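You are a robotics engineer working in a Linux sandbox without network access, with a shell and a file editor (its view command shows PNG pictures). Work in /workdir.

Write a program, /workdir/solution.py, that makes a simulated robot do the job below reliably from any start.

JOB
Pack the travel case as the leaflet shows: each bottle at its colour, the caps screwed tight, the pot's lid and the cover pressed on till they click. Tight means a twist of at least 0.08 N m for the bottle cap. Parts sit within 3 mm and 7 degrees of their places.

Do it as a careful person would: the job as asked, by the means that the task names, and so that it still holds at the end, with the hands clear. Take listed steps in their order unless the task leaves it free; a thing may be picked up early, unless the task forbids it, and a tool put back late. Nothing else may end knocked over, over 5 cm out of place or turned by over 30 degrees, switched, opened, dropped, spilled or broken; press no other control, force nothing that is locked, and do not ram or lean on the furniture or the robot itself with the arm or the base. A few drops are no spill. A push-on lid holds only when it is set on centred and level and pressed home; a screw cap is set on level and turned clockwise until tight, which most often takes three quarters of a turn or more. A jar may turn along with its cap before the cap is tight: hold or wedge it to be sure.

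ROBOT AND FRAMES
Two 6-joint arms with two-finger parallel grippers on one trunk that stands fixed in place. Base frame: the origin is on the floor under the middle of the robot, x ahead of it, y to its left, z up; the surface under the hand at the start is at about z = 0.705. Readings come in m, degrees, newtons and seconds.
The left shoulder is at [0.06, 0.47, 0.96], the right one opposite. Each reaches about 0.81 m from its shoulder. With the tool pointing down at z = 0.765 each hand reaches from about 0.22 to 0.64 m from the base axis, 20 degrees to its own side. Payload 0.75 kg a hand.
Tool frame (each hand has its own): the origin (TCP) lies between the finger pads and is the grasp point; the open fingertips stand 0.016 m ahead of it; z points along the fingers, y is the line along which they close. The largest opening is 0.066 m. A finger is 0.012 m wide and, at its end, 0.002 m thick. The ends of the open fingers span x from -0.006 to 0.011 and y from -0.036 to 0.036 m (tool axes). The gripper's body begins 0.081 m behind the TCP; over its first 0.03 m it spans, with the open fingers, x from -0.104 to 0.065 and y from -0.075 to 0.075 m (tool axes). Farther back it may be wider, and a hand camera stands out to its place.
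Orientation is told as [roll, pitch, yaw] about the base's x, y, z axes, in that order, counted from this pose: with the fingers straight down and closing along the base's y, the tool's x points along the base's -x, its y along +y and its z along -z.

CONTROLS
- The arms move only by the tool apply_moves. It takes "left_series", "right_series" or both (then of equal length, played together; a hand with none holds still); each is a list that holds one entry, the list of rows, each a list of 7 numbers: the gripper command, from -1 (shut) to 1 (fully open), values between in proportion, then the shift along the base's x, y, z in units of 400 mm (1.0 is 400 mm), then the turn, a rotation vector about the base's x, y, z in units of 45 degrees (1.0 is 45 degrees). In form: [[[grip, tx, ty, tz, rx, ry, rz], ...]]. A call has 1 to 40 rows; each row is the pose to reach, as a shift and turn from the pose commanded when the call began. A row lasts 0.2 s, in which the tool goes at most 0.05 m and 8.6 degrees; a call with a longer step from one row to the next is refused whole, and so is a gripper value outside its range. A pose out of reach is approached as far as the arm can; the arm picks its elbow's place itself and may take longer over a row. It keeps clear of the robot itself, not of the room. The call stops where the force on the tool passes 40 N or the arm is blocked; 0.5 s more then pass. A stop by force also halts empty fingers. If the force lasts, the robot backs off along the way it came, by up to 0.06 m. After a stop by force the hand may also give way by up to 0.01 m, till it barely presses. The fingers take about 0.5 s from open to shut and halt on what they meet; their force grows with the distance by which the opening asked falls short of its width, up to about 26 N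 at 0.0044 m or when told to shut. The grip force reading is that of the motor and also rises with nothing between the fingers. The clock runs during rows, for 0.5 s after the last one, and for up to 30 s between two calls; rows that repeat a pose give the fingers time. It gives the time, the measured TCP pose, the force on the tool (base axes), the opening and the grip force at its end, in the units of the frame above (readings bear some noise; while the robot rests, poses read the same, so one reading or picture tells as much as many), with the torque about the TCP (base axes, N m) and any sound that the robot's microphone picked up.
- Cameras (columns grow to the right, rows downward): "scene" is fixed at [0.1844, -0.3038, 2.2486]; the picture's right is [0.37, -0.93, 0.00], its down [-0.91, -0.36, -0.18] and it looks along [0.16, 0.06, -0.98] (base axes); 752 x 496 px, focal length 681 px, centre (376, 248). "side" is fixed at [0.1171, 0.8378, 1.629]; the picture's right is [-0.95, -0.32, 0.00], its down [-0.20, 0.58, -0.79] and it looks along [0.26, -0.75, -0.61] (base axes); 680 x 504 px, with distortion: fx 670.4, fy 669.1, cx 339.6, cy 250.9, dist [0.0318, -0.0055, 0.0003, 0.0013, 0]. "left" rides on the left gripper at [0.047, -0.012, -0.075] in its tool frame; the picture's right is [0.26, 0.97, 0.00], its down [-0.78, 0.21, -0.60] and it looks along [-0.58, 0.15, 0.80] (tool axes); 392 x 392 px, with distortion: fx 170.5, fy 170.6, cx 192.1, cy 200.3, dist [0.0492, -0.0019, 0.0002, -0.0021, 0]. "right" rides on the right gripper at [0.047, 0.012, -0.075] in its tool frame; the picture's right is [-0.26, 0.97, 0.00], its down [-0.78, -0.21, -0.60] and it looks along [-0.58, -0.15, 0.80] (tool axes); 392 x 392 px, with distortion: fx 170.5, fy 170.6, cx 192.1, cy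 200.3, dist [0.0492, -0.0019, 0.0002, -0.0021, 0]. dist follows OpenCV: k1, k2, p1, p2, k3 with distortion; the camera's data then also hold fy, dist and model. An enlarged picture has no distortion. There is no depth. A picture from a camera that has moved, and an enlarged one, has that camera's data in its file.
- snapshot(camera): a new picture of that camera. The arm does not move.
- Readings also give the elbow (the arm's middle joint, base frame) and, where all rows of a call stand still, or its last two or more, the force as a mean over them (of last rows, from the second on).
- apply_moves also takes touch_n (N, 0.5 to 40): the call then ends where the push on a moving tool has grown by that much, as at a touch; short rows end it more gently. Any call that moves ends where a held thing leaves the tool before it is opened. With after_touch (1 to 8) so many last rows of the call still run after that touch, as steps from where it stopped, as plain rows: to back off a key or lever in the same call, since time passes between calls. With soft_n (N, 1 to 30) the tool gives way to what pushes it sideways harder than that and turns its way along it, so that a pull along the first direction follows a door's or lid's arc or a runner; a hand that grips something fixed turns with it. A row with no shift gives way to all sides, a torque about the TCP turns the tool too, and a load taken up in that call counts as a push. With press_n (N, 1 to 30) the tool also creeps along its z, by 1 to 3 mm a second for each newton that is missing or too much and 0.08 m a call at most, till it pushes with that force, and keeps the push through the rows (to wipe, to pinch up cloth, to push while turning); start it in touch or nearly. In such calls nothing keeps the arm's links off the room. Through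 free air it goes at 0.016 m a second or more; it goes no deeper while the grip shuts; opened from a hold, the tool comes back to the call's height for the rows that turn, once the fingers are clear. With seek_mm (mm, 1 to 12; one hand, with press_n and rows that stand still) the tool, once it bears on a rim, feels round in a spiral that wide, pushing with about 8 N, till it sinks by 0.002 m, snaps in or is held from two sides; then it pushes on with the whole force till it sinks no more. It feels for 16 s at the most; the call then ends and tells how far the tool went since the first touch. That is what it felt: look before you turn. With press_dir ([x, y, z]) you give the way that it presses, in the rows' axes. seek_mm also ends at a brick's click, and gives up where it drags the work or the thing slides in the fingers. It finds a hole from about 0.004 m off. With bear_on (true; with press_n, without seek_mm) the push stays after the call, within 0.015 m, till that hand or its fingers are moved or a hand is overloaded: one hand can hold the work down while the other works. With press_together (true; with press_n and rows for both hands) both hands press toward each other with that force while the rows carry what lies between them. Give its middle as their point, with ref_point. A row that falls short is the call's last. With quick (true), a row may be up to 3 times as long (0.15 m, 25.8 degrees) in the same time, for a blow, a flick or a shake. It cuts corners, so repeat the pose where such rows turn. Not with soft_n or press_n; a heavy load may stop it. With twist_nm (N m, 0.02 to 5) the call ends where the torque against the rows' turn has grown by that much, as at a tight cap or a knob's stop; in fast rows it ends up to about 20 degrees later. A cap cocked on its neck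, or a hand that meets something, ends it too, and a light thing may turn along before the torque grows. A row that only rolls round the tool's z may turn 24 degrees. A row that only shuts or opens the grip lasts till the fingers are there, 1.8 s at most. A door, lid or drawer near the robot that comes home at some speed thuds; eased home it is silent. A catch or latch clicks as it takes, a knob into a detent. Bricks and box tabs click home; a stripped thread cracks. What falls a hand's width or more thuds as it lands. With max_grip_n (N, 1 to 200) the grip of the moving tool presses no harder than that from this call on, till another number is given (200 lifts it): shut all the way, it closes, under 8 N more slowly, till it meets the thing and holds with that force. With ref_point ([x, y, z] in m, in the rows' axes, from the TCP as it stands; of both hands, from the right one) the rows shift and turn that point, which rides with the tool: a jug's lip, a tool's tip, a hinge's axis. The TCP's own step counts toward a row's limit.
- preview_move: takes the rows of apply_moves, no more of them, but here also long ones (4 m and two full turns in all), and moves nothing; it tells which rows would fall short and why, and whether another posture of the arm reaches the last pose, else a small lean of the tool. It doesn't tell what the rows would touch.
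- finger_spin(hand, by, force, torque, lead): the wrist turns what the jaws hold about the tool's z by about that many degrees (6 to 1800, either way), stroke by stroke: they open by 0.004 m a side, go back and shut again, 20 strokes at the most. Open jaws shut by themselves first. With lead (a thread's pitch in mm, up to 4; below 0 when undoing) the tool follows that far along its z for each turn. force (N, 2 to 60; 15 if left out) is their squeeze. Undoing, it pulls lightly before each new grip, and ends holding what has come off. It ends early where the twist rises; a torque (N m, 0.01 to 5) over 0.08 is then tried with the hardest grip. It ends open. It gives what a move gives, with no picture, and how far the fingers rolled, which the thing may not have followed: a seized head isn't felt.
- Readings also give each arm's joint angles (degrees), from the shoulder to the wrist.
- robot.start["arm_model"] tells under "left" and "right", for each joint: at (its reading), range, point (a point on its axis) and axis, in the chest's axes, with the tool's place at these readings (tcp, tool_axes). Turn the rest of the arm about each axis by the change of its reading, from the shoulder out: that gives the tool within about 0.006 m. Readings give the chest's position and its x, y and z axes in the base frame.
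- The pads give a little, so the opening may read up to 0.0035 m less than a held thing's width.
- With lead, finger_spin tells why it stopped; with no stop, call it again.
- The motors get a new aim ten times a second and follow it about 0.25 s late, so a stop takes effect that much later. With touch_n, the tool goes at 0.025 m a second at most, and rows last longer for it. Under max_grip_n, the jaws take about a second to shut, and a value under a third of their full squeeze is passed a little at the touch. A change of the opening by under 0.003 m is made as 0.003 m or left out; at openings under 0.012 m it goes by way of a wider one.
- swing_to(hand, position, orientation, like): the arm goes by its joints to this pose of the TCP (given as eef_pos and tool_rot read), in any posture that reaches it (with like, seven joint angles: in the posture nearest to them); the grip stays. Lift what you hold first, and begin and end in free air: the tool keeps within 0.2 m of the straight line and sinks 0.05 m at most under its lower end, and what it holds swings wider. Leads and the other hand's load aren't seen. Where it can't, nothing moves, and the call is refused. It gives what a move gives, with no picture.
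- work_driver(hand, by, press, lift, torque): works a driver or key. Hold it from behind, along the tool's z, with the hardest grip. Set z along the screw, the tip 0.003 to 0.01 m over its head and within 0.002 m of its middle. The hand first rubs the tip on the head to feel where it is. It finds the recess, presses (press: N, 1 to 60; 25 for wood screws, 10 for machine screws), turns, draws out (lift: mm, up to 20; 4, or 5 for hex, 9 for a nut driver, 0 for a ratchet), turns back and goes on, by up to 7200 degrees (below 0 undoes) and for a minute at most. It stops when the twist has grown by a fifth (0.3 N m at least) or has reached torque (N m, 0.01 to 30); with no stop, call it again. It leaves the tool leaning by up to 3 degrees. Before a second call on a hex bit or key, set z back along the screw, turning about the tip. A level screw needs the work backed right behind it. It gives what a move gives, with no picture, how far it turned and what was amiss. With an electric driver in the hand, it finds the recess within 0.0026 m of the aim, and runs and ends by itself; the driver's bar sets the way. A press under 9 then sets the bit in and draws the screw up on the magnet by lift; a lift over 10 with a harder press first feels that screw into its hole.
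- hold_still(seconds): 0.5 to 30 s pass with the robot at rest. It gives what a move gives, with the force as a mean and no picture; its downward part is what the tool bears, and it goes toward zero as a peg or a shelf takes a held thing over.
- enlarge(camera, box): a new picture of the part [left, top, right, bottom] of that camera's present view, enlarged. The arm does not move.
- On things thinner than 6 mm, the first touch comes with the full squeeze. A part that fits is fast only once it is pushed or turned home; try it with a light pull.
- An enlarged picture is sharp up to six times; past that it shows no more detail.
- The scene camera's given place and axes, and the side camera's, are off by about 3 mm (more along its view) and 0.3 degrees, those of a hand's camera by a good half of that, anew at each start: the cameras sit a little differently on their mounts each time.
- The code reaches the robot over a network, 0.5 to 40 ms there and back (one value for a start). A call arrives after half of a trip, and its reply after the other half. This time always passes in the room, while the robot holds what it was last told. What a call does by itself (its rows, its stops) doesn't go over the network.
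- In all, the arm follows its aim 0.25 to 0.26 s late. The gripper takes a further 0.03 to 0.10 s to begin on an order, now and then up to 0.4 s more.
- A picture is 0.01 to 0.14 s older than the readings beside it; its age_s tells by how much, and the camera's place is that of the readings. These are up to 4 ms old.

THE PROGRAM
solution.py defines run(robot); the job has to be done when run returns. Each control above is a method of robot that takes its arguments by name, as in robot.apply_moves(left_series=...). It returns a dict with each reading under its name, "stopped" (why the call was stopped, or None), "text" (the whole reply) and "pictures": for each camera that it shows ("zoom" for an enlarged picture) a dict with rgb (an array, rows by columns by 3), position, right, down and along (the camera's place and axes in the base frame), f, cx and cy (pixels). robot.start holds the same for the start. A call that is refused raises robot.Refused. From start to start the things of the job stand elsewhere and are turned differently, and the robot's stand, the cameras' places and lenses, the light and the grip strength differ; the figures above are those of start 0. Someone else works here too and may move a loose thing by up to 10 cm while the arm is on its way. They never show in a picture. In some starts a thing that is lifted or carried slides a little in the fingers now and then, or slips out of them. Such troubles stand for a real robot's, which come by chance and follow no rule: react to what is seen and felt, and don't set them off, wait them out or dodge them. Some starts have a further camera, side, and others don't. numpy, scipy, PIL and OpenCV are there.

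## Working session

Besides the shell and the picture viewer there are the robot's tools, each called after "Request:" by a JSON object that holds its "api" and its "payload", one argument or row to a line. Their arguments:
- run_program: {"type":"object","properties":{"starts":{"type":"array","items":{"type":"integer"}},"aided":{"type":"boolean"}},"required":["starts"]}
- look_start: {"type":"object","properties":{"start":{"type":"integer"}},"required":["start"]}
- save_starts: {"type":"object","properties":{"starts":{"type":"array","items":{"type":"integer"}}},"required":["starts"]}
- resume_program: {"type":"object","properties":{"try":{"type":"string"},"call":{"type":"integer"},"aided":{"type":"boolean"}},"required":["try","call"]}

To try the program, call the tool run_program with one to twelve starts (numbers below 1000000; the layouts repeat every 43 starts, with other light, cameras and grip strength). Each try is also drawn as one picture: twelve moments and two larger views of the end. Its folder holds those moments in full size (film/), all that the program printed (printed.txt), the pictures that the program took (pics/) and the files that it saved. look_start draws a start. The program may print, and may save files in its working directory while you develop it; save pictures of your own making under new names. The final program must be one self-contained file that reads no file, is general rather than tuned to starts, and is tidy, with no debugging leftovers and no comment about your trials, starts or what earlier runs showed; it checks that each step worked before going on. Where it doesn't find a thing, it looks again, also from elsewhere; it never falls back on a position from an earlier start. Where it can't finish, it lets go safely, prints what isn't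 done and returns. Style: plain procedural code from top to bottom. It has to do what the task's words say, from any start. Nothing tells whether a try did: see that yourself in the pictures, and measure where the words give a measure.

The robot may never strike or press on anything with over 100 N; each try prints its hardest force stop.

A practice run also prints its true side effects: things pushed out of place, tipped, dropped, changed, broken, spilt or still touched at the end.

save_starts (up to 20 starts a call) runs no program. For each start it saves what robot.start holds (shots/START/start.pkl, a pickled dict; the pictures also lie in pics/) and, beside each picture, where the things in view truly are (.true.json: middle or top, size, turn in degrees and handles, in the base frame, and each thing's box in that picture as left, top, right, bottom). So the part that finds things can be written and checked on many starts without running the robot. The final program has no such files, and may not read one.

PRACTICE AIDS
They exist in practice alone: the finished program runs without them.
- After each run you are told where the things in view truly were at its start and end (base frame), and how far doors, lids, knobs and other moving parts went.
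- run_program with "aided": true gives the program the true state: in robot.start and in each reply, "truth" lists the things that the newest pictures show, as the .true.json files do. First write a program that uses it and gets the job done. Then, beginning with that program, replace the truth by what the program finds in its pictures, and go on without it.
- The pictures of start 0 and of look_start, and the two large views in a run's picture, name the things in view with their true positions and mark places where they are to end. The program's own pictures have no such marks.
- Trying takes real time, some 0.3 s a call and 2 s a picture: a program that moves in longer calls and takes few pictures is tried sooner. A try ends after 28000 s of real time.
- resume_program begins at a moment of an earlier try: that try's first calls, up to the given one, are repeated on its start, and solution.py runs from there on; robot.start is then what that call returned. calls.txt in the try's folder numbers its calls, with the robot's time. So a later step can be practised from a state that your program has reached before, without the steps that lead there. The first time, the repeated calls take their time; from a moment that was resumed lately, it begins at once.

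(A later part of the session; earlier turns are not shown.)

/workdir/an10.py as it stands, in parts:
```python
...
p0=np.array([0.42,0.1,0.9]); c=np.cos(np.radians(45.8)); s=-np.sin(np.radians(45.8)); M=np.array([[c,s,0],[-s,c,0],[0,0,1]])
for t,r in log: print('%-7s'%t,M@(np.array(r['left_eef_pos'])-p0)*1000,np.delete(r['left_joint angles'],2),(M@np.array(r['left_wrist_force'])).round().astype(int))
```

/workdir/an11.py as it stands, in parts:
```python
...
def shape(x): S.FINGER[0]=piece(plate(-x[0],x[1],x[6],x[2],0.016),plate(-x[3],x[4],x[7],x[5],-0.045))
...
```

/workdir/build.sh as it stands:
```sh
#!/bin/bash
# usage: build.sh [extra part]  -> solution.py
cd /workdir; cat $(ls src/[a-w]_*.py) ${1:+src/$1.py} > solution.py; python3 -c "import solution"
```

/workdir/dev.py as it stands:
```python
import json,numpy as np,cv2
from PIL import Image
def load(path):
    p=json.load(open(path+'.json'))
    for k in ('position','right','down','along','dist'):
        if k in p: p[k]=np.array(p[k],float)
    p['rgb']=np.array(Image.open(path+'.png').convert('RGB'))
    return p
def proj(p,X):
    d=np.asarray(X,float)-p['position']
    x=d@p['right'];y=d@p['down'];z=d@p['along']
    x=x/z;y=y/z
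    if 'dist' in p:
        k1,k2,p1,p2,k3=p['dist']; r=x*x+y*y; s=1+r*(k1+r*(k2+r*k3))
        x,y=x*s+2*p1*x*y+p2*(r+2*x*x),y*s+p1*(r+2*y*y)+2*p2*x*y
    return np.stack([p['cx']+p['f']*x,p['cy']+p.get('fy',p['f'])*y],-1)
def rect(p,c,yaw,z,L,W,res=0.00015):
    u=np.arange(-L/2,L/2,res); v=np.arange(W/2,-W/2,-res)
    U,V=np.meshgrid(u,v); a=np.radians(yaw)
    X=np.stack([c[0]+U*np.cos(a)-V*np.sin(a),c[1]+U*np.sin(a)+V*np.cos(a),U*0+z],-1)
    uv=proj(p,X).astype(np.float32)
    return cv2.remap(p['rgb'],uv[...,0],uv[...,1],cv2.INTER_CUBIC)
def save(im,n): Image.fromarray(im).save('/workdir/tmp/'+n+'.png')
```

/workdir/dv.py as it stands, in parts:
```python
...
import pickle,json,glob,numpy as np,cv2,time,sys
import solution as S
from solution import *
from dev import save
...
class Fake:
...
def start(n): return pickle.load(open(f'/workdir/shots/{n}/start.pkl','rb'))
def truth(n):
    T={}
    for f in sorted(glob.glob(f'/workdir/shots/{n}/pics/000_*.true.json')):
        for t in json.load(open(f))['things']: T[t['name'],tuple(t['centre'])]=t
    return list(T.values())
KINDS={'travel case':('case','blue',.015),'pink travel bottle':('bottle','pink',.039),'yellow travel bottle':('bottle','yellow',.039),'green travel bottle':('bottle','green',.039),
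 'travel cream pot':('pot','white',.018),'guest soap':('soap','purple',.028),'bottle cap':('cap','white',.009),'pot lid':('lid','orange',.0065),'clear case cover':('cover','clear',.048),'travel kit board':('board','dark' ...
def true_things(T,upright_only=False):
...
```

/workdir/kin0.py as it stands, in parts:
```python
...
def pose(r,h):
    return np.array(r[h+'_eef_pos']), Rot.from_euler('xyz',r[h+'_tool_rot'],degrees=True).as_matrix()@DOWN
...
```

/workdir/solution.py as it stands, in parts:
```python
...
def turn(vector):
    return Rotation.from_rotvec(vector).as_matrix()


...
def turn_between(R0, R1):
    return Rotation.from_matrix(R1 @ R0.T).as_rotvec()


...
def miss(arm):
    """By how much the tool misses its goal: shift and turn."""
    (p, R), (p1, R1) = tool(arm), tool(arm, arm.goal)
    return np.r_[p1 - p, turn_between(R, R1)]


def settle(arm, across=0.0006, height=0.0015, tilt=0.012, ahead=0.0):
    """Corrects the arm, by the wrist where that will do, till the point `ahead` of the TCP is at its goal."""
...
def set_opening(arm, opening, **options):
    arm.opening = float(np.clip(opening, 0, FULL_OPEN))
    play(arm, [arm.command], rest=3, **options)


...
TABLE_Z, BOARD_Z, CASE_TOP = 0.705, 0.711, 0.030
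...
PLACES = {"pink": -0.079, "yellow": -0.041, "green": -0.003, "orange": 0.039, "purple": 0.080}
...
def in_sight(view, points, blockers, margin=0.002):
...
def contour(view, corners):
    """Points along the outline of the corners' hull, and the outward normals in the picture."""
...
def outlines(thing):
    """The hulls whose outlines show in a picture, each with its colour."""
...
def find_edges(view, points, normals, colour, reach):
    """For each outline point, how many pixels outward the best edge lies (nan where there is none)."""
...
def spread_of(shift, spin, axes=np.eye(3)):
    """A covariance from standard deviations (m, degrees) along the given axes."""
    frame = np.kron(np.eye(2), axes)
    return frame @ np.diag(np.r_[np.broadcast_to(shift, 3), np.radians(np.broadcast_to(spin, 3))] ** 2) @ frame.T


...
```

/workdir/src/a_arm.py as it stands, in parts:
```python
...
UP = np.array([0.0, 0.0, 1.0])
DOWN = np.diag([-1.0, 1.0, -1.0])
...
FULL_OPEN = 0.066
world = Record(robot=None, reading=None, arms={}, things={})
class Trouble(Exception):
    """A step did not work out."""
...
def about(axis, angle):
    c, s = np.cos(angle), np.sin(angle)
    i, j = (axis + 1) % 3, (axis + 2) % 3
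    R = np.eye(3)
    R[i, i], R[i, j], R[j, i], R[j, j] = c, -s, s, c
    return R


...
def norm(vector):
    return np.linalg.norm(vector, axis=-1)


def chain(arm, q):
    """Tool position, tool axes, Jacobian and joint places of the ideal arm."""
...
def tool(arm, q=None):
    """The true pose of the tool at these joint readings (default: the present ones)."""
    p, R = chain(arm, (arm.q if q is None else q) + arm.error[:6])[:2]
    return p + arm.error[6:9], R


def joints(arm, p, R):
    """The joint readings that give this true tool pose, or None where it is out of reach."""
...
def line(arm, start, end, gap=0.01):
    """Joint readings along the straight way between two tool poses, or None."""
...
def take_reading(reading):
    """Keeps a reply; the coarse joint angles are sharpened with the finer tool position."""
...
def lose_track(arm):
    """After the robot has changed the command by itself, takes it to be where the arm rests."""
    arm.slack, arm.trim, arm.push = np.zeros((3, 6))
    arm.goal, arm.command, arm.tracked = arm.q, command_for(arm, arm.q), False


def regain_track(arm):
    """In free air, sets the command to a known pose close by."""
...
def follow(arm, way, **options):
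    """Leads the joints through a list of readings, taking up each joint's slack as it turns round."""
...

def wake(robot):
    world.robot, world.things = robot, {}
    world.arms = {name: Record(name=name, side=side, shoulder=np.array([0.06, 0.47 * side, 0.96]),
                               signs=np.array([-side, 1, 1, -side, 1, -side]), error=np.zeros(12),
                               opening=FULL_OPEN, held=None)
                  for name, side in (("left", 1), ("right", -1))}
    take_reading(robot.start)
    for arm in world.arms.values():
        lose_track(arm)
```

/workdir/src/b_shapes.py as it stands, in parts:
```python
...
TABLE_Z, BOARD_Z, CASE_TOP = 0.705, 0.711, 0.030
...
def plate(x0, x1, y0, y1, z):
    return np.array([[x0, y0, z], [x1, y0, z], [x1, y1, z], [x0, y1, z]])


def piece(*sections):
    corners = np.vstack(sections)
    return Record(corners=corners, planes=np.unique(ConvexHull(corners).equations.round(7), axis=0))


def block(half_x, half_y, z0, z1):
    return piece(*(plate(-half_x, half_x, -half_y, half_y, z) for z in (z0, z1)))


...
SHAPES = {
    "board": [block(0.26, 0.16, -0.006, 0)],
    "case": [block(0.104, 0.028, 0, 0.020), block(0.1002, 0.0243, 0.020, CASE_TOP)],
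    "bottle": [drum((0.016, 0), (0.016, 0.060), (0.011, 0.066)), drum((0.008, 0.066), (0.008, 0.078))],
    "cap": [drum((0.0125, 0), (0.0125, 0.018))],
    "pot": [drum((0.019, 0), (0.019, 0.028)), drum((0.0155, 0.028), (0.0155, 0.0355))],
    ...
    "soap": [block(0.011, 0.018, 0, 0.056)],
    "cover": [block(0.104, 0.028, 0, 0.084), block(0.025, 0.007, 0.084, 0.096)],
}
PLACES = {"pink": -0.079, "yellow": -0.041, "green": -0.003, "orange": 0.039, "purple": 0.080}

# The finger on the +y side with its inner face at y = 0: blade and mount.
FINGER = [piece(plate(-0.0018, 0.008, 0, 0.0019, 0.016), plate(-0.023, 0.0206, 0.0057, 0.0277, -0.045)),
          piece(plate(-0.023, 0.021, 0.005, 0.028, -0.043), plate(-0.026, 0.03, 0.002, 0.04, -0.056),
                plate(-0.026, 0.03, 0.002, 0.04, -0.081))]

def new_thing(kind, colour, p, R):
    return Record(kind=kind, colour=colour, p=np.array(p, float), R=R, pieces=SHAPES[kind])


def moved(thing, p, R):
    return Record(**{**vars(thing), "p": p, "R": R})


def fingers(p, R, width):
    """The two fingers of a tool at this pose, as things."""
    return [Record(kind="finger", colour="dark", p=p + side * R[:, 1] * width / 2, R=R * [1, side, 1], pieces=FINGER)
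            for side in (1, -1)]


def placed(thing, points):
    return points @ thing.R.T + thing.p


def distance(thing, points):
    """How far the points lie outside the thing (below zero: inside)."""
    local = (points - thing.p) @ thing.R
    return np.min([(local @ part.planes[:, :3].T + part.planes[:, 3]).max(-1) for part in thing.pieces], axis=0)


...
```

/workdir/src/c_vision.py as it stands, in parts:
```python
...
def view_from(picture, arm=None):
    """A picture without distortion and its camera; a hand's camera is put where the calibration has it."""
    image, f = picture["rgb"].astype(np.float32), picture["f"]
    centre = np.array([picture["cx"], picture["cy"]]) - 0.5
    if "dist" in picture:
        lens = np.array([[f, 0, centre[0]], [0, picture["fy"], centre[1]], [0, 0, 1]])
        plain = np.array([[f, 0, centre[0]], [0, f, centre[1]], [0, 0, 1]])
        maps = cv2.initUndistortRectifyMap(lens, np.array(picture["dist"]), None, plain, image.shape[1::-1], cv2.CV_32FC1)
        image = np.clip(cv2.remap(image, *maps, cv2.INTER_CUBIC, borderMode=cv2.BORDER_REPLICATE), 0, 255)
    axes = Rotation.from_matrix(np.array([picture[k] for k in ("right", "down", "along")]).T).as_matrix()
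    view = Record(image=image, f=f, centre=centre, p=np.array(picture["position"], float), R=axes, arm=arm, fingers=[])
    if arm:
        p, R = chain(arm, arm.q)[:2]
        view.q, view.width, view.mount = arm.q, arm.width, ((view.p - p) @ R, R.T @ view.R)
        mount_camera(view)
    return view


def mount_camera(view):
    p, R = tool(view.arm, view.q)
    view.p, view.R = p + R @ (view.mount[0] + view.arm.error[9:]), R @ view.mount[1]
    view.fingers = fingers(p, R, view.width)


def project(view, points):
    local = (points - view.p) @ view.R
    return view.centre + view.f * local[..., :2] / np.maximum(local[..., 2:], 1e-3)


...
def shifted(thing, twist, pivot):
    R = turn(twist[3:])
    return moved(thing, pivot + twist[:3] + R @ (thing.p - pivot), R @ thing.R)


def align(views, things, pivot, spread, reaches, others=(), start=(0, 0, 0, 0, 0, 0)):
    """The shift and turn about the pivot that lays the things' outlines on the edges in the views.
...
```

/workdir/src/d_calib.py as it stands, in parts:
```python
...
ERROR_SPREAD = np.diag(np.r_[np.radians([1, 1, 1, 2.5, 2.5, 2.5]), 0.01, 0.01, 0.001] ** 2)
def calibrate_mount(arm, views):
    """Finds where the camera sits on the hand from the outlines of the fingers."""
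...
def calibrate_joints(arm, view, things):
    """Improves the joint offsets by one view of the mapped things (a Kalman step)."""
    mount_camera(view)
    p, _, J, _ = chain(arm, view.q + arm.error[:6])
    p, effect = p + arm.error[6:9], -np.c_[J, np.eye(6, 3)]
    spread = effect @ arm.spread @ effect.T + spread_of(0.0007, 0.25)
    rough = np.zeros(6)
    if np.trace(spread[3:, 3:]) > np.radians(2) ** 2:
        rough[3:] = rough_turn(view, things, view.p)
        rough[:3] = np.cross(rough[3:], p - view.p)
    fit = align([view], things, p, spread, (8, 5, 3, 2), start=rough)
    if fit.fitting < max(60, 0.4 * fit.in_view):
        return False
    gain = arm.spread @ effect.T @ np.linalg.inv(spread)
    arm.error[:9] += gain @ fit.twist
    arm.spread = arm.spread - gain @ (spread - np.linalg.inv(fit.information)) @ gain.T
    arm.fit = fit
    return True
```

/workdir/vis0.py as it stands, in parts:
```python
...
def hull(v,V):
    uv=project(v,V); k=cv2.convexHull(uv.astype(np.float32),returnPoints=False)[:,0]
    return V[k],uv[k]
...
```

View /workdir/tmp/a.png

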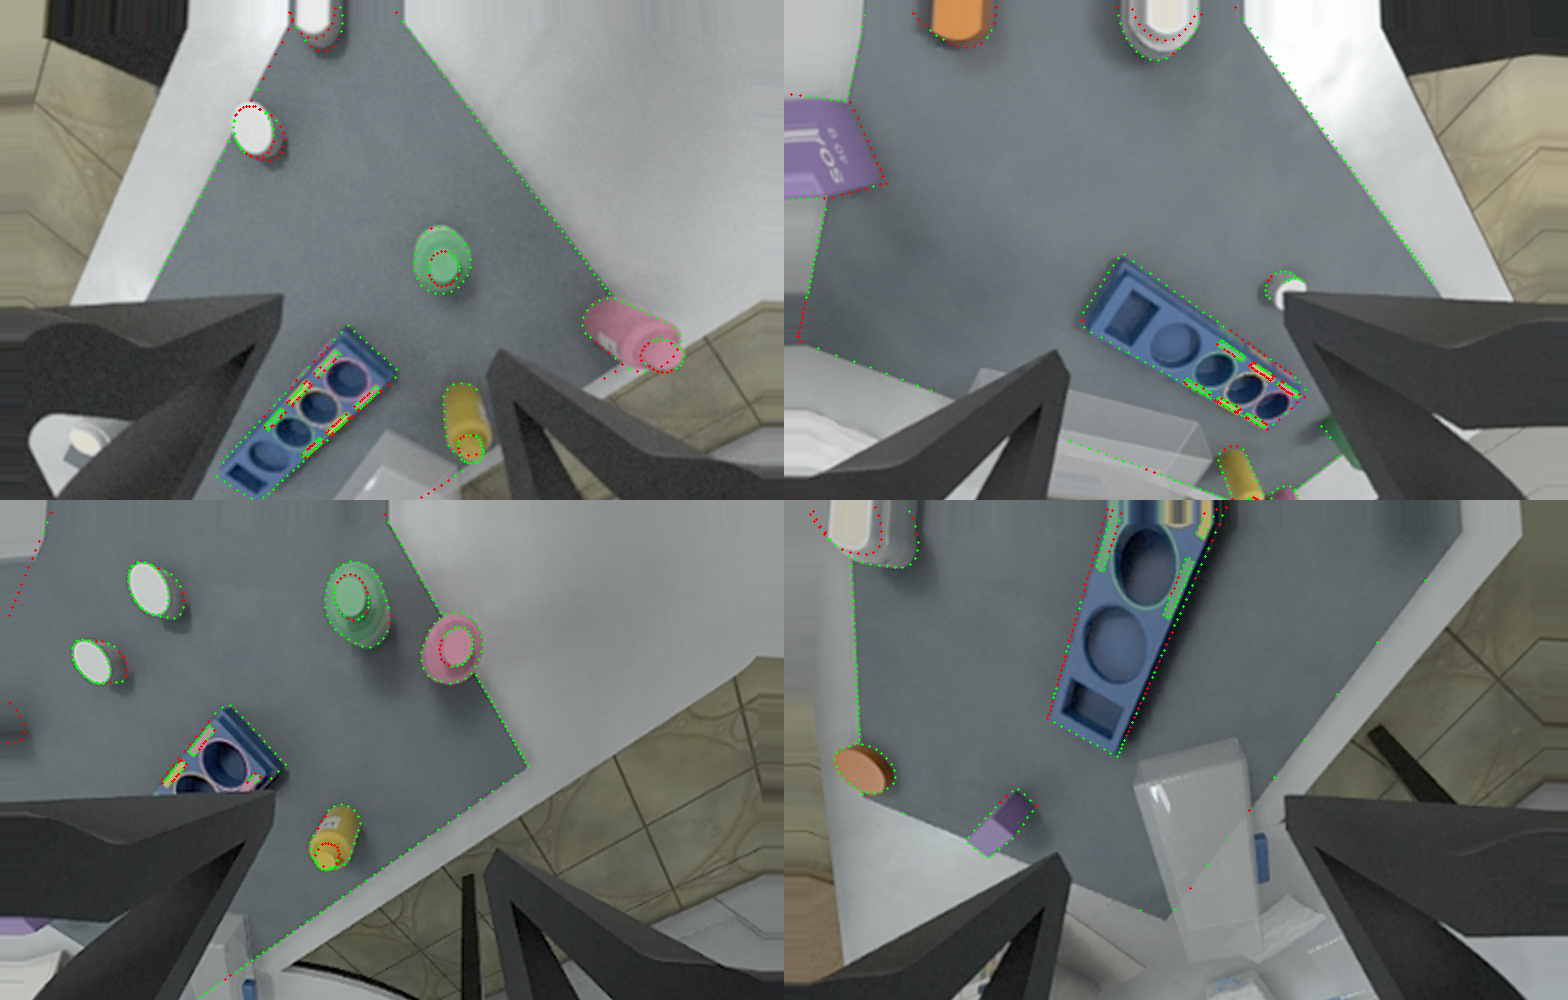

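```bash
cd /workdir && python3 - <<'E'
from dv import *
for s in range(30):
    st=start(s); p=st['pictures']['scene']; T=truth(s); g=lambda k:[t for t in T if k in t['name']]
    b=g('board')[0]; c=g('cover')[0]; l=g('leaflet'); cs=[t for t in T if t['name']=='travel case'][0]
    rel=lambda t:(np.array(t['centre'][:2])-b['centre'][:2]).round(2)
    print(s,np.array(p['position']),int(p['f']),p['rgb'].shape[1::-1],'D'*('dist' in p),'S'*('side' in st['pictures']),'board',np.array(b['centre'][:2]),int(b['yaw']),'case',rel(cs),int(cs['yaw']),'cover',rel(c),int(c['yaw']),c['tilt'],'leaf',*([rel(l[0]),int(l[0]['yaw'])] if l else []))
E
```

```text
0 [ 0.18 -0.3   2.25] 681 (752, 496)  S board [ 0.47 -0.11] -89 case [0.01 0.  ] -89 cover [ 0.14 -0.03] 103 90 leaf [-0.01 -0.54] -107
1 [ 0.59 -0.29  1.86] 608 (752, 496)  S board [ 0.41 -0.07] -90 case [0. 0.] -90 cover [ 0.1  -0.18] -98 90 leaf
2 [ 0.22 -0.19  2.19] 681 (752, 496)  S board [ 0.41 -0.07] -90 case [ 0.01 -0.03] 77 cover [ 0.12 -0.13] -90 0 leaf [ 0.01 -0.53] -108
3 [ 0.64 -0.4   1.81] 641 (752, 496)  S board [ 0.47 -0.03] -90 case [0.01 0.  ] -90 cover [ 0.12 -0.06] -72 90 leaf
4 [ 0.11 -0.2   1.87] 615 (752, 496)  S board [ 0.47 -0.12] -91 case [0. 0.] -91 cover [ 0.14 -0.1 ] -82 90 leaf [-0.   -0.51] -111
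5 [ 0.51 -0.11  2.2 ] 681 (752, 496)  S board [0.4  0.06] -92 case [ 0. -0.] -92 cover [ 0.11 -0.14] -92 0 leaf [-0.01 -0.51] -110
6 [ 0.45 -0.22  1.87] 509 (752, 496)  S board [ 0.35 -0.19] -90 case [0.01 0.  ] -90 cover [ 0.14 -0.04] 85 90 leaf [ 0.01 -0.5 ] -108
7 [ 0.61 -0.07  1.85] 617 (752, 496)  S board [ 0.45 -0.02] -89 case [0.01 0.  ] -89 cover [ 0.14 -0.14] -55 90 leaf
8 [ 0.64 -0.36  1.85] 654 (752, 496)  S board [ 0.46 -0.17] -88 case [-0.    0.03] -2 cover [ 0.15 -0.13] 95 90 leaf
9 [ 0.1  -0.32  1.87] 566 (752, 496)  S board [ 0.46 -0.12] -90 case [-0.04 -0.  ] 167 cover [ 0.14 -0.1 ] 95 90 leaf [-0.01 -0.52] -110
10 [ 0.59 -0.47  1.81] 521 (752, 496)  S board [ 0.45 -0.03] -91 case [0.01 0.  ] -91 cover [ 0.11 -0.04] 103 90 leaf [-0.01 -0.52] -110
11 [ 0.82 -0.35  2.18] 681 (752, 496)  S board [ 0.46 -0.03] -90 case [-0.05 -0.  ] -19 cover [ 0.16 -0.12] 98 98 leaf
12 [ 0.63 -0.17  2.19] 681 (752, 496)  S board [ 0.4  -0.08] -90 case [0. 0.] -90 cover [ 0.14 -0.02] 126 90 leaf [ 0.01 -0.52] -108
13 [ 0.75 -0.47  1.83] 538 (752, 496)  S board [ 0.5  -0.06] -92 case [-0.01 -0.02] -95 cover [ 0.14 -0.12] -64 90 leaf
14 [ 0.49 -0.24  1.89] 539 (752, 496)  S board [ 0.41 -0.07] -90 case [0. 0.] -90 cover [ 0.16 -0.15] 132 90 leaf [ 0.02 -0.52] -110
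15 [ 0.68 -0.21  1.85] 639 (752, 496)  S board [ 0.47 -0.06] -88 case [0.01 0.  ] -88 cover [ 0.13 -0.03] 83 90 leaf [ 0.   -0.52] -111
16 [ 0.21 -0.16  1.84] 584 (752, 496)  S board [ 0.4  -0.04] -91 case [0.01 0.  ] -91 cover [ 0.14 -0.05] 82 90 leaf [ 0.02 -0.52] -108
17 [ 0.11 -0.3   1.86] 511 (752, 496)  S board [ 0.46 -0.  ] -90 case [-0.05  0.01] 1 cover [ 0.15 -0.08] -64 90 leaf [ 0.   -0.52] -109
18 [ 0.77 -0.54  2.12] 681 (752, 496)  S board [ 0.41 -0.07] -90 case [0. 0.] -90 cover [ 0.13 -0.11] -54 90 leaf [ 0.02 -0.52] -112
19 [ 0.65 -0.07  1.83] 508 (752, 496)  S board [ 0.46 -0.08] -93 case [0.01 0.  ] -93 cover [ 0.1  -0.15] 80 90 leaf
20 [ 0.75 -0.15  1.82] 650 (752, 496)  S board [ 0.45 -0.07] -91 case [-0.05 -0.05] 161 cover [ 0.1  -0.19] 169 90 leaf [-0.02 -0.52] -107
21 [ 0.69 -0.33  1.79] 622 (752, 496)  S board [ 0.44 -0.03] -92 case [-0.02 -0.02] -82 cover [ 0.11 -0.14] -92 0 leaf
22 [ 0.01 -0.16  1.86] 560 (752, 496)  S board [ 0.46 -0.02] -90 case [0.01 0.04] -1 cover [ 0.16 -0.15] -23 90 leaf
23 [ 0.75 -0.1   1.76] 612 (752, 496)  S board [0.46 0.03] -89 case [-0.01 -0.04] 104 cover [ 0.12 -0.13] -89 0 leaf
24 [-0.3  -0.85  1.89] 681 (752, 496)  S board [ 0.41 -0.07] -90 case [0. 0.] -90 cover [ 0.17 -0.07] -8 90 leaf
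25 [ 0.47 -0.21  1.89] 619 (752, 496)  S board [ 0.46 -0.02] -90 case [0.03 0.03] -173 cover [ 0.12 -0.14] -90 0 leaf
26 [-0.15  0.    1.48] 289 (752, 496)  S board [ 0.35 -0.17] -90 case [0.01 0.  ] -90 cover [ 0.16 -0.12] -7 90 leaf [-0.   -0.52] -111
27 [-0.   -0.51  2.14] 668 (752, 496)  S board [ 0.4  -0.03] -89 case [0. 0.] -89 cover [ 0.14 -0.09] -86 90 leaf [ 0.   -0.51] -107
28 [ 0.49 -0.15  1.87] 527 (752, 496)  S board [0.41 0.03] -90 case [0. 0.] -90 cover [ 0.18 -0.12] 26 91 leaf
29 [-0.14  0.    1.49] 296 (752, 496)  S board [ 0.42 -0.08] -90 case [0.01 0.  ] -90 cover [ 0.16 -0.05] 155 90 leaf [-0.01 -0.52] -108
```

```bash
cd /workdir && python3 - <<'E'
s=open('src/c_vision.py').read()
old=s[s.index('        plain = np.array([[f, 0, centre[0]]'):s.index('    axes = Rotation.from_matrix(np.array([picture[k]')]
new='''        f *= 1 + max(0, picture["dist"][0]) * (norm(centre) / f) ** 2 * 0.8
        plain = np.array([[f, 0, centre[0]], [0, f, centre[1]], [0, 0, 1]])
        maps = cv2.initUndistortRectifyMap(lens, np.array(picture["dist"]), None, plain, image.shape[1::-1], cv2.CV_32FC1)
        image = np.clip(cv2.remap(image, *maps, cv2.INTER_CUBIC, borderMode=cv2.BORDER_REPLICATE), 0, 255)
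'''
s=s.replace(old,new)
s+='''
def snapshot(camera):
    reply = take_reading(world.robot.snapshot(camera=camera))
    return view_from(reply["pictures"][camera], world.arms.get(camera))


def close_up(camera, points):
    """An enlarged view that holds the points, or None where the camera is not turned to them."""
    picture, arm = world.robot.start["pictures"][camera], world.arms.get(camera)
    view = world.cameras[camera]
    if arm:
        view.q = arm.q
        mount_camera(view)
    rays = (project(view, points) - view.centre) / view.f
    rays *= 1 + picture.get("dist", [0])[0] * np.minimum(norm(rays), 2)[:, None] ** 2
    size = np.array(view.image.shape[1::-1])
    pixels = np.clip(view.centre + picture["f"] * rays, 0, size)
    if np.ptp(pixels, axis=0).min() < 2:
        return None
    span = size * np.clip((np.ptp(pixels, axis=0) / size).max(), 1 / 6, 1)
    corner = np.clip((pixels.min(0) + pixels.max(0) - span) / 2, 0, size - span)
    box = [int(round(value)) for value in (*corner, *(corner + span))]
    reply = take_reading(world.robot.enlarge(camera=camera, box=box))
    return view_from(reply["pictures"]["zoom"], arm)


def corners_of(thing, margin=0.0):
    corners = np.vstack([part.corners for part in thing.pieces])
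    low, high = corners.min(0) - margin, corners.max(0) + margin
    return placed(thing, np.vstack([plate(low[0], high[0], low[1], high[1], z) for z in (low[2], high[2])]))


def middle(thing):
    return corners_of(thing).mean(0)


def others_than(*things):
    return [t for t in world.things.values() if all(t is not thing for thing in things)]


def refit(view, thing, spread, doubt, others):
    """Fits a thing to a view, searching `doubt` metres round its outline. Gives the thing and the share that fits."""
    pivot = middle(thing)
    reach = int(np.clip(doubt * view.f / norm(pivot - view.p), 3, 40))
    reaches = [r for r in (reach, reach // 2, reach // 4) if r > 4] + [4, 3, 2]
    fit = align([view], [thing], pivot, spread, reaches, others)
    return shifted(thing, fit.twist, pivot), fit.fitting / max(fit.in_view, 30)

'''
open('src/c_vision.py','w').write(s)
s=open('src/b_shapes.py').read()
s=s.replace('''    return Record(corners=corners, planes=np.unique(ConvexHull(corners).equations.round(7), axis=0))
''','''    hull = ConvexHull(corners)
    return Record(corners=corners, faces=corners[hull.simplices], planes=np.unique(hull.equations.round(7), axis=0))


def skin(pieces, gap):
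    """Points about `gap` apart on the surface of the pieces."""
    points = []
    for face in np.vstack([part.faces for part in pieces]):
        n = int(norm(face - np.roll(face, 1, 0)).max() / gap * 1.5) + 1
        points += [np.array([i, j, n - i - j]) @ face / n for i in range(n + 1) for j in range(n + 1 - i)]
    corners = np.vstack([part.corners for part in pieces])
    points = np.vstack([corners, points])
    keep = np.unique((points / gap).round(), axis=0, return_index=True)[1]
    return points[np.union1d(keep, np.arange(len(corners)))]
''')
s=s.replace('''

def new_thing''','''# The gripper's rail, the bracket on either side of it and the wrist.
PALM = [piece(*(plate(-0.03, 0.035, -0.075, 0.075, z) for z in (-0.081, -0.108))),
        piece(*(plate(0.03, 0.066, -0.035, 0.035, z) for z in (-0.072, -0.112))),
        piece(plate(-0.062, -0.06, -0.024, 0.024, -0.112), plate(-0.106, -0.102, -0.024, 0.024, -0.094),
              plate(-0.12, -0.03, -0.027, 0.027, -0.14)),
        block(0.032, 0.036, -0.23, -0.108)]
FINGER_SKIN, PALM_SKIN = np.vstack([skin(FINGER[:1], 0.006), skin(FINGER[1:], 0.015)]), skin(PALM, 0.018)
SKINS = {kind: skin(SHAPES[kind], 0.012) for kind in SHAPES if kind not in ("board", "leaflet", "deck")}


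def new_thing''')
s=s.replace('''0.084, 0.096)],
''','''0.084, 0.096)],
    "leaflet": [piece(plate(-0.21, 0.21, -0.0965, 0.0965, 0), plate(-0.21, 0.21, 0.085, 0.0965, 0.265))],
    "deck": [block(0.17, 0.62, -0.07, 0)],
''')
open('src/b_shapes.py','w').write(s)
s=open('src/a_arm.py').read()
i=s.index('def wake(robot)'); s=s[:i].rstrip()+'\n'
open('src/a_arm.py','w').write(s)
E
cat > src/e_route.py <<'E'

# ---------------------------------------------------------------- keeping clear

DECK = new_thing("deck", None, [0, 0, 0.835], np.eye(3))


def hand_points(arm, q, width):
    """Points on the surface of the hand and along the underside of the forearm."""
    p, R = tool(arm, q)
    blade = FINGER_SKIN + [0, width / 2, 0]
    places = chain(arm, q)[3]
    forearm = np.linspace(places[2], places[3], 10) - 0.04 * UP
    return np.vstack([np.vstack([blade, blade * [1, -1, 1], PALM_SKIN]) @ R.T + p, forearm])


def clearance(points, obstacles, floor=True):
    """The least room round the points, up to 0.04 m. The table and the board may be neared a little more."""
    room = min(0.04, points[:, 2].min() - TABLE_Z + 0.004) if floor else 0.04
    for thing in obstacles:
        if thing.kind == "board" and not floor:
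            continue
        corners = corners_of(thing, 0.04)
        near = points[((points > corners.min(0)) & (points < corners.max(0))).all(1)]
        if len(near):
            room = min(room, distance(thing, near).min() + {"board": 0.004, "leaflet": -0.006}.get(thing.kind, 0))
    return room


def held_pose(arm, q=None):
    p, R = tool(arm, q)
    return moved(arm.held, p + R @ arm.hold[0], R @ arm.hold[1])


def room_at(arm, q):
    """The room round the hand, as it is now, and round what it holds."""
    points = hand_points(arm, q, arm.width)
    if arm.held:
        points = np.vstack([points, placed(held_pose(arm, q), SKINS[arm.held.kind])])
    return clearance(points, [DECK, *others_than(arm.held)])


def joint_steps(q0, q1):
    return list(np.linspace(q0, q1, int(abs(q1 - q0).max() / 0.12) + 2)[1:])


def way_up(arm, q, height):
    """The way straight up to a height; at the end of its reach the hand also draws in."""
    p, R = tool(arm, q)
    inward = (arm.shoulder - p) * [1, 1, 0]
    for draw in (0, 0.02, 0.05, 0.1):
        way = line(arm, (p, R), (p + max(height - p[2], 0) * UP + draw * inward / norm(inward), R), 0.025)
        if way:
            return way
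    return [q]


def travel(arm, goal):
    """Moves through free air to these joint readings, as low as there is room."""
    regain_track(arm)
    start = arm.goal
    needed = min(0.018, room_at(arm, start) - 0.002, room_at(arm, goal) - 0.002)
    top = max(tool(arm, start)[0][2], tool(arm, goal)[0][2])
    for height in [0, top] + [z for z in (0.84, 0.88, 0.92, 0.97, 1.04, 1.12) if z > top]:
        rise, fall = [start] + way_up(arm, start, height), way_up(arm, goal, height)[::-1] + [goal]
        for stops in ([], [np.r_[fall[0][:3], rise[-1][3:]]], [np.r_[rise[-1][:3], fall[0][3:]]]):
            stops = [rise[-1], *stops, fall[0]]
            way = rise[1:] + [q for pair in zip(stops, stops[1:]) for q in joint_steps(*pair)] + fall[1:]
            if all(room_at(arm, q) > needed for q in way):
                if abs(goal - start)[:3].max() > 0.2:
                    arm.trim = np.zeros(6)
                way = [q for last, q in zip([start] + way, way) if abs(q - last).max() > 1e-6] or [goal]
                if not follow(arm, way):
                    raise Trouble(f"the {arm.name} arm was stopped on its way")
                return
    raise Trouble(f"no free way for the {arm.name} arm")


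def glide(arm, p, R, pace=0.012, **options):
    """Moves the tool straight to a pose."""
    way = line(arm, tool(arm, arm.goal), (p, R), pace * 0.8)
    if way is None:
        raise Trouble(f"out of reach of the {arm.name} arm")
    return follow(arm, way, **options)


def rise(arm, height, pace=0.012):
    p, R = tool(arm, arm.goal)
    return glide(arm, p + height * UP, R, pace)


def park(arm):
    """Draws the arm back to where it hides nothing from the fixed cameras."""
    R = about(2, 0.4 * arm.side)
    travel(arm, joints(arm, arm.shoulder + R @ [0.25, 0, 0.19], R @ DOWN))

E
cat > src/w_main.py <<'E'

def wake(robot):
    world.robot, world.things = robot, {}
    world.arms = {name: Record(name=name, side=side, shoulder=np.array([0.06, 0.47 * side, 0.96]),
                               signs=np.array([-side, 1, 1, -side, 1, -side]), error=np.zeros(12),
                               spread=ERROR_SPREAD, opening=FULL_OPEN, held=None)
                  for name, side in (("left", 1), ("right", -1))}
    take_reading(robot.start)
    world.cameras = {name: view_from(picture, world.arms.get(name)) for name, picture in robot.start["pictures"].items()}
    for arm in world.arms.values():
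        lose_track(arm)

E
./build.sh; python3 - <<'E'
from dv import *
print(len(FINGER_SKIN),len(PALM_SKIN),{k:len(v) for k,v in SKINS.items()})
ims=[]
for s in (0,27,22):
    st=start(s); wake(Fake(st)); T=truth(s); v=world.cameras['side']
    l=[t for t in T if 'leaflet' in t['name']]
    th=[DECK]+[new_thing('leaflet','clear',np.r_[t['centre'][:2],TABLE_Z],about(2,np.radians(t['yaw']))) for t in l]
    for a in world.arms.values():
        p,R=tool(a); th.append(Record(kind='palm',colour='dark',p=p,R=R,pieces=PALM+FINGER[:0])); th+=[Record(**{**vars(f),'kind':'f'}) for f in fingers(p,R,.066)]
    im=cv2.resize((255*(v.image/255)**.5).astype(np.uint8),None,fx=2,fy=2,interpolation=cv2.INTER_CUBIC)
    for t in th:
        for pc in t.pieces: cv2.polylines(im,[cv2.convexHull((project(v,placed(t,pc.corners))*2+.5).astype(np.int32))],True,(255,255,0),1)
    c=(project(v,np.array([.38,-.2,.98]))*2).astype(int); im=np.pad(im,((400,400),(400,400),(0,0))); ims.append(im[c[1]+100:c[1]+800,c[0]+130:c[0]+670])
save(np.hstack(ims),'a')
E
```

```text
237 342 {'case': 238, 'bottle': 193, 'cap': 66, 'pot': 143, 'lid': 74, 'soap': 54, 'cover': 469}
```

View /workdir/tmp/a.png

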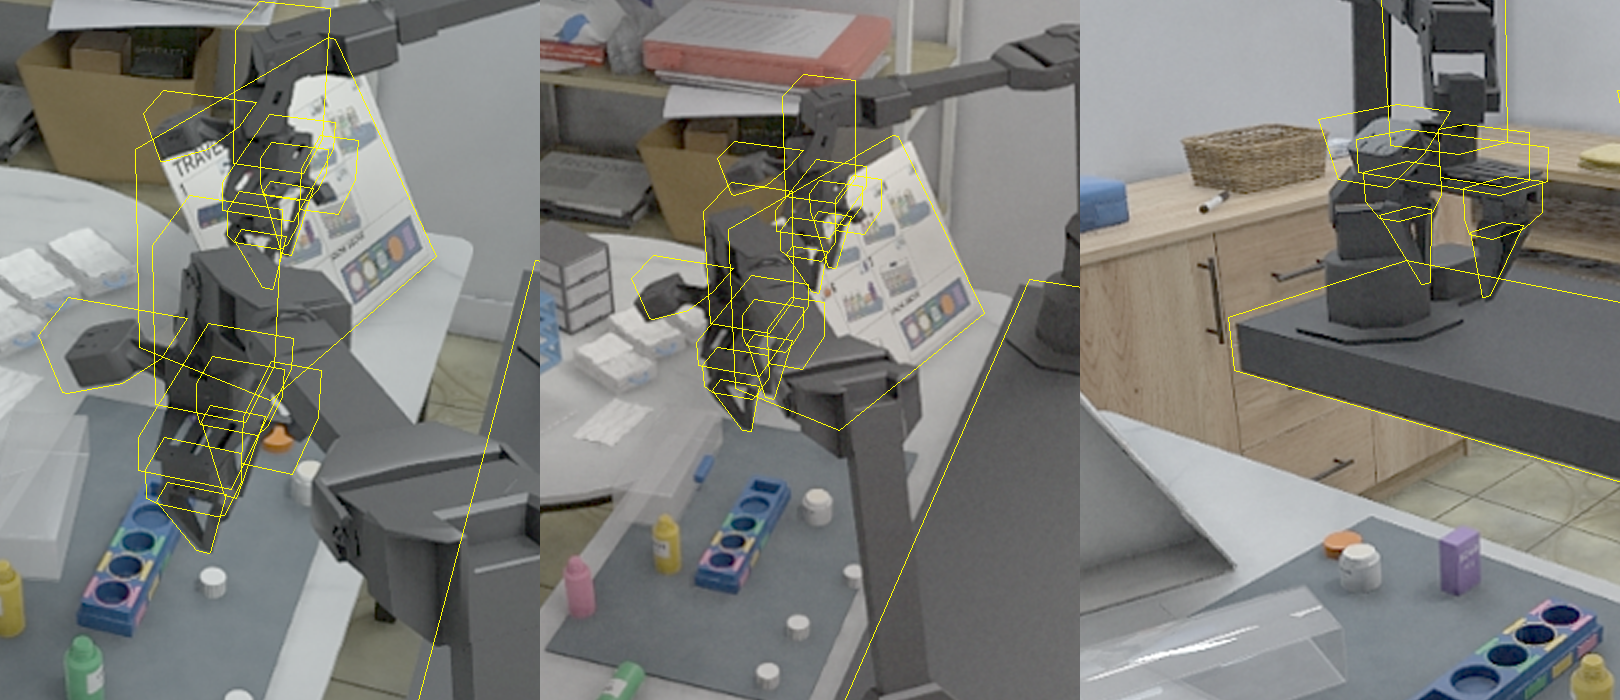

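```bash
cd /workdir && python3 - <<'E'
s=open('src/d_calib.py').read()
s=s.replace("    arm.fit = fit\n","")
open('src/d_calib.py','w').write(s)
s=open('src/e_route.py').read()
s+='''
def look_down(arm, place, yaw, lean=0.0, height=0.95):
    """Takes the hand over a place, or as near to it as it reaches, its camera facing along the yaw."""
    out = (place - arm.shoulder) * [1, 1, 0]
    p = (arm.shoulder + out * min(1, 0.54 / norm(out))) * [1, 1, 0] + height * UP
    q = joints(arm, p, about(2, yaw) @ about(1, lean) @ DOWN)
    if q is None or room_at(arm, q) < 0.03:
        return False
    travel(arm, q)
    return True


def calibrate(arm):
    """Looks at the board from several sides until the hand's true pose is known."""
    board, good = world.things["board"], 0
    for x, y, yaw, lean in ((-0.1, 0.12, 0, 0), (-0.06, 0, 70, 0), (0, 0.16, -80, 10), (0.08, 0.08, -160, 0),
                            (-0.12, 0.02, -30, -12), (0, 0.1, 30, 0), (-0.05, 0.1, -110, 0), (0, 0, 0, 10)):
        if not look_down(arm, board.p + [x, y * arm.side, 0], np.radians(yaw) * arm.side, np.radians(lean), 0.95):
            continue
        if not arm.mount_known:
            views = []
            for opening in (0.03, FULL_OPEN):
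                set_opening(arm, opening)
                p, R = tool(arm)
                views.append(close_up(arm.name, p + plate(-0.02, 0.02, -0.048, 0.048, 0) @ R.T))
            arm.mount_known = calibrate_mount(arm, views)
        things = [thing for thing in world.things.values() if thing.kind not in ("cover", "leaflet")]
        good += arm.mount_known and calibrate_joints(arm, snapshot(arm.name), things)
        if good == 5:
            break
    if good < 3:
        raise Trouble(f"the {arm.name} arm could not be calibrated")

'''
open('src/e_route.py','w').write(s)
s=open('src/w_main.py').read()
s=s.replace("spread=ERROR_SPREAD,","spread=ERROR_SPREAD, mount_known=False,")
open('src/w_main.py','w').write(s)
E
cat > src/x_dev.py <<'E'
import pickle
np.set_printoptions(precision=1,suppress=True,linewidth=190)
KINDS={'travel case':('case','blue',.015),'pink travel bottle':('bottle','pink',.039),'yellow travel bottle':('bottle','yellow',.039),'green travel bottle':('bottle','green',.039),
 'travel cream pot':('pot','white',.018),'guest soap':('soap','purple',.028),'bottle cap':('cap','white',.009),'pot lid':('lid','orange',.0065),'clear case cover':('cover','clear',.048),'travel kit board':('board','dark',-.003),'travel case leaflet':('leaflet','clear',.133)}
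LOG=open('log.txt','w')
def log(*a): print(*a,file=LOG,flush=True)
def dump(name,view,things,others=()):
    k=2 if view.image.shape[1]<400 else 1
    im=cv2.resize((255*(view.image/255)**0.6).astype(np.uint8),None,fx=k,fy=k,interpolation=cv2.INTER_CUBIC)
    for t in things:
        for corners,col in outlines(t):
            P,N=contour(view,corners); ok=in_sight(view,P,[b for b in [*things,*others,*view.fingers] if b is not t and b.kind not in('board','case')])
            if ok.any():
                for u,o in zip(project(view,P[ok]),find_edges(view,P[ok],N[ok],col,3)): cv2.circle(im,tuple(((u+.5)*k-.5).round().astype(int)),k-1,(0,255,0) if abs(o)<1.2 else (255,0,0),-1)
    cv2.putText(im,name,(5,20),0,0.7,(255,255,0),2); dump.n=getattr(dump,'n',0)+1; cv2.imwrite('d%02d_%s.jpg'%(dump.n,name),im[...,::-1])
def state(arm,tag):
    r=world.reading; p,R=tool(arm); h=arm.name
    extra={k:v for k,v in r.items() if not k.startswith(('left','right','chest','time','pictures','truth','text')) and v}
    log('%-10s'%tag,'t%.0f'%r['time_s'],'z%.1f'%((p[2]-BOARD_Z)*1000),'miss',miss(arm)[:3]*1000,np.degrees(miss(arm)[3:]),'F',np.array(r[h+'_wrist_force']).round().astype(int),'Mz',r[h+'_moment'][2],'w%.1f'%(arm.width*1000),'g%.0f'%r[h+'_grip_force'],extra or '')
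def aided_map(robot):
    r=take_reading(robot.snapshot(camera='scene')); view=view_from(r['pictures']['scene']); n=0
    for t in r['truth']:
        if t['name'] not in KINDS: continue
        k,c,h=KINDS[t['name']]; R=about(2,np.radians(t['yaw']))
        if t['tilt']>60: R=R@about(0,np.pi/2)
        name=c if k=='bottle' else k
        if k=='cap': n+=1; name='cap%d'%n
        world.things[name]=new_thing(k,c,np.array(t['centre'])-R[:,2]*h,R)
    T=[t for t in world.things.values() if t.kind not in('cover','leaflet')]; b=world.things['board'].p
    fit=align([view],T,b,spread_of([.015,.015,1e-5],[.001,.001,1]),(8,5,3,2))
    for k,t in world.things.items(): world.things[k]=shifted(t,fit.twist,b)
    for k,t in world.things.items():
        if k=='leaflet': continue
        v=close_up('scene',corners_of(t,0.01)); t2,share=refit(v,t,spread_of([.005,.005,1e-5],[.001,.001,2 if k in('board','case','soap','cover') else .001]),0.004,others_than(t))
        log(k,(t2.p-t.p)*1000,round(share,2)); t.p,t.R=t2.p,t2.R
def save_state(): pickle.dump((world.arms,world.things),open('/tmp/none','wb')) if 0 else pickle.dump((world.arms,world.things),open('state_%d.pkl'%world.reading['time_s'],'wb'))
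def look_at(arm,t,tag,spin=.001,doubt=0.005,margin=0.012):
    v=close_up(arm.name,corners_of(t,margin)); oth=others_than(t,arm.held)+([held_pose(arm)] if arm.held else [])
    t2,share=refit(v,t,spread_of([.008,.008,.0005],[.05,.05,spin]),doubt,oth)
    log('look',tag,(t2.p-t.p)*1000,'%.1f'%np.degrees(turn_between(t.R,t2.R)[2]),round(share,2)); t.p,t.R=t2.p,t2.R; dump(tag,v,[t],oth)
def look_held(arm,tag):
    t=held_pose(arm); p,R=tool(arm); v=close_up(arm.name,corners_of(t,0.006))
    t2,share=refit(v,t,spread_of([.003,.001,.003],[3,5,.001],R),0.004,[])
    log('held',tag,'was',arm.hold[0]*1000,'now',(t2.p-p)@R*1000,'axis',np.degrees(t2.R[:,2]@R)[:2],round(share,2)); arm.hold=((t2.p-p)@R,R.T@t2.R); dump(tag,v,[t2])
def pick(arm,t,height,yaw,opening,up,tag,spin=.001):
    R=about(2,np.radians(yaw))@DOWN; set_opening(arm,opening)
    travel(arm,joints(arm,t.p+(height+up)*UP,R)); look_at(arm,t,tag,spin)
    if spin>0.1:
        d=(np.arctan2(t.R[1,0],t.R[0,0])-np.radians(yaw)+np.pi/4)%(np.pi/2)-np.pi/4; R=about(2,d)@R
    glide(arm,t.p+(height+up*0.7)*UP,R); glide(arm,t.p+height*UP,R); settle(arm); state(arm,'at')
    set_opening(arm,0); state(arm,'shut'); p,R=tool(arm); arm.held=t; arm.hold=((t.p-p)@R*[1,0,1],R.T@t.R); look_held(arm,tag+'_shut')
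    rise(arm,up); state(arm,'lifted'); look_held(arm,tag+'_up')
def tool_for(arm,p,yaw):
    R=about(2,np.radians(yaw))@DOWN; ax=R@arm.hold[1][:,2]; R=turn(np.cross(ax,UP))@R
    return p-R@arm.hold[0],R
def let_go(arm,opening,up):
    t=held_pose(arm); arm.held.p,arm.held.R=t.p,t.R; arm.held=None; set_opening(arm,opening); state(arm,'open'); rise(arm,up)
def seat(colour,z): return placed(world.things['case'],np.array([PLACES[colour],0,z]))
E
cat > src/x_exp4.py <<'E'
def run(robot):
    wake(robot); L,Rr=world.arms['left'],world.arms['right']; T=world.things
    for a in (L,Rr): park(a)
    aided_map(robot)
    for a in (Rr,L):
        calibrate(a); log(a.name,np.degrees(a.error[:6]),a.error[6:]*1000,world.reading['time_s'])
        if a is Rr: park(a)
    save_state(); a=L
    for c in ('pink','yellow','green'):
        pick(a,T[c],0.058,-90,0.055,0.06,c)
        travel(a,joints(a,*tool_for(a,seat(c,0.06),-90))); look_held(a,c+'_over'); look_at(a,T['case'],'case',1)
        glide(a,*tool_for(a,seat(c,0.035),-90)); settle(a,ahead=0.05); state(a,'over')
        for z in (0.027,0.019,0.011,0.005,0.0,-0.005):
            glide(a,*tool_for(a,seat(c,z),-90),0.004); state(a,'z%d'%(z*1000))
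        log('foot',(held_pose(a).p-seat(c,0))*1000); let_go(a,0.042,0.06); look_at(a,T[c],c+'_in')
    save_state()
    pick(a,T['cap2'],0.019,-45,0.045,0.05,'cap')
    travel(a,joints(a,*tool_for(a,T['pink'].p+0.10*UP,-45))); look_held(a,'cap_over'); look_at(a,T['pink'],'neck')
    glide(a,*tool_for(a,T['pink'].p+0.083*UP,-45)); settle(a,ahead=0.015); state(a,'over')
    for z in (0.078,0.074,0.070,0.066,0.062):
        glide(a,*tool_for(a,T['pink'].p+z*UP,-45),0.004); state(a,'z%d'%(z*1000))
    log('foot',(held_pose(a).p-T['pink'].p)*1000); look_held(a,'cap_on'); save_state()
    p,R=tool(a,a.goal)
    for k in range(12):
        glide(a,p-0.0002*k*UP,about(2,-np.radians(15*(k+1)))@R); state(a,'turn%d'%k)
    look_held(a,'cap_turned'); let_go(a,0.034,0.05); look_at(a,T['pink'],'end'); save_state()
E
cat > build.sh <<'E'
#!/bin/bash
# usage: build.sh [extra parts]  -> solution.py
cd /workdir; cat $(ls src/[a-w]_*.py) $(for f in "$@"; do echo src/$f.py; done) > solution.py; python3 -m py_compile solution.py
cat $(ls src/[a-w]_*.py) > core.py
E
sed -i 's/^import solution as S/import core as S/; s/^from solution import/from core import/' dv.py; ./build.sh x_dev x_exp4
```

```text
(no output)
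```

Request:
{"api": "run_program", "payload": {
  "starts": [5],
  "aided": true
}}

```text
start 5: the program crashed; ended at 11 s after 5 calls; force stops 0; side effects: none; picture: runs/013_start5/film.png
truly, at the start (base frame, m): travel case middle [0.409, 0.054, 0.726], turned -92.0 degrees; pink travel bottle middle [0.472, 0.282, 0.75], turned -65.0 degrees; yellow travel bottle middle [0.509, 0.203, 0.75], turned 26.0 degrees; green travel bottle middle [0.364, 0.224, 0.75], turned 73.0 degrees; travel cream pot middle [0.268, 0.024, 0.729], turned -130.0 degrees; guest soap middle [0.346, -0.175, 0.739], turned -120.0 degrees; bottle cap middle [0.273, 0.078, 0.72], turned 1.0 degrees; bottle cap middle [0.298, 0.202, 0.72], turned 61.0 degrees; bottle cap middle [0.273, 0.26, 0.72], turned 27.0 degrees; pot lid middle [0.267, -0.145, 0.717], turned 42.0 degrees; clear case cover middle [0.517, -0.085, 0.759], turned -92.0 degrees; travel kit board middle [0.404, 0.055, 0.708], turned -92.0 degrees; travel case leaflet middle [0.392, -0.458, 0.838], turned -110.0 degrees
truly, at the end (base frame, m): travel case middle [0.409, 0.054, 0.726], turned -92.0 degrees; pink travel bottle middle [0.472, 0.282, 0.75], turned -65.0 degrees; yellow travel bottle middle [0.509, 0.203, 0.75], turned 26.0 degrees; green travel bottle middle [0.364, 0.224, 0.75], turned 73.0 degrees; travel cream pot middle [0.268, 0.024, 0.729], turned -130.0 degrees; guest soap middle [0.346, -0.175, 0.739], turned -120.0 degrees; bottle cap middle [0.273, 0.078, 0.72], turned 1.0 degrees; bottle cap middle [0.298, 0.202, 0.72], turned 61.0 degrees; bottle cap middle [0.273, 0.26, 0.72], turned 27.0 degrees; pot lid middle [0.267, -0.145, 0.717], turned 42.0 degrees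; clear case cover middle [0.517, -0.085, 0.759], turned -92.0 degrees; travel case leaflet middle [0.392, -0.458, 0.838], turned -110.0 degrees
Traceback (most recent call last):
  File "solution.py", line 801, in run
    aided_map(robot)
    ~~~~~~~~~^^^^^^^
  File "solution.py", line 760, in aided_map
    r=take_reading(robot.snapshot(camera='scene')); view=view_from(r['pictures']['scene']); n=0
  File "solution.py", line 102, in take_reading
    q = np.radians(np.delete(reading[arm.name + "_joint angles"], 2)) * arm.signs
                             ~~~~~~~^^^^^^^^^^^^^^^^^^^^^^^^^^^^
KeyError: 'left_joint angles'
```

```bash
cd /workdir && d=$(ls -d runs/* | tail -1); cat $d/log.txt; ls $d
```

```text
calls.txt
film
film.png
log.txt
pics
printed.txt
solution.py
```

```bash
cd /workdir && sed -i 's/reply = take_reading(world.robot.snapshot(camera=camera))/reply = world.robot.snapshot(camera=camera)/; s/reply = take_reading(world.robot.enlarge(camera=camera, box=box))/reply = world.robot.enlarge(camera=camera, box=box)/' src/c_vision.py && sed -i "s/r=take_reading(robot.snapshot(camera='scene'));/r=robot.snapshot(camera='scene');/" src/x_dev.py && ./build.sh x_dev x_exp4; wc -l src/*.py
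```

```text
  199 src/a_arm.py
  105 src/b_shapes.py
  230 src/c_vision.py
   65 src/d_calib.py
  128 src/e_route.py
   12 src/w_main.py
   58 src/x_dev.py
   27 src/x_exp1.py
   17 src/x_exp2.py
   19 src/x_exp3.py
   26 src/x_exp4.py
  886 total
```

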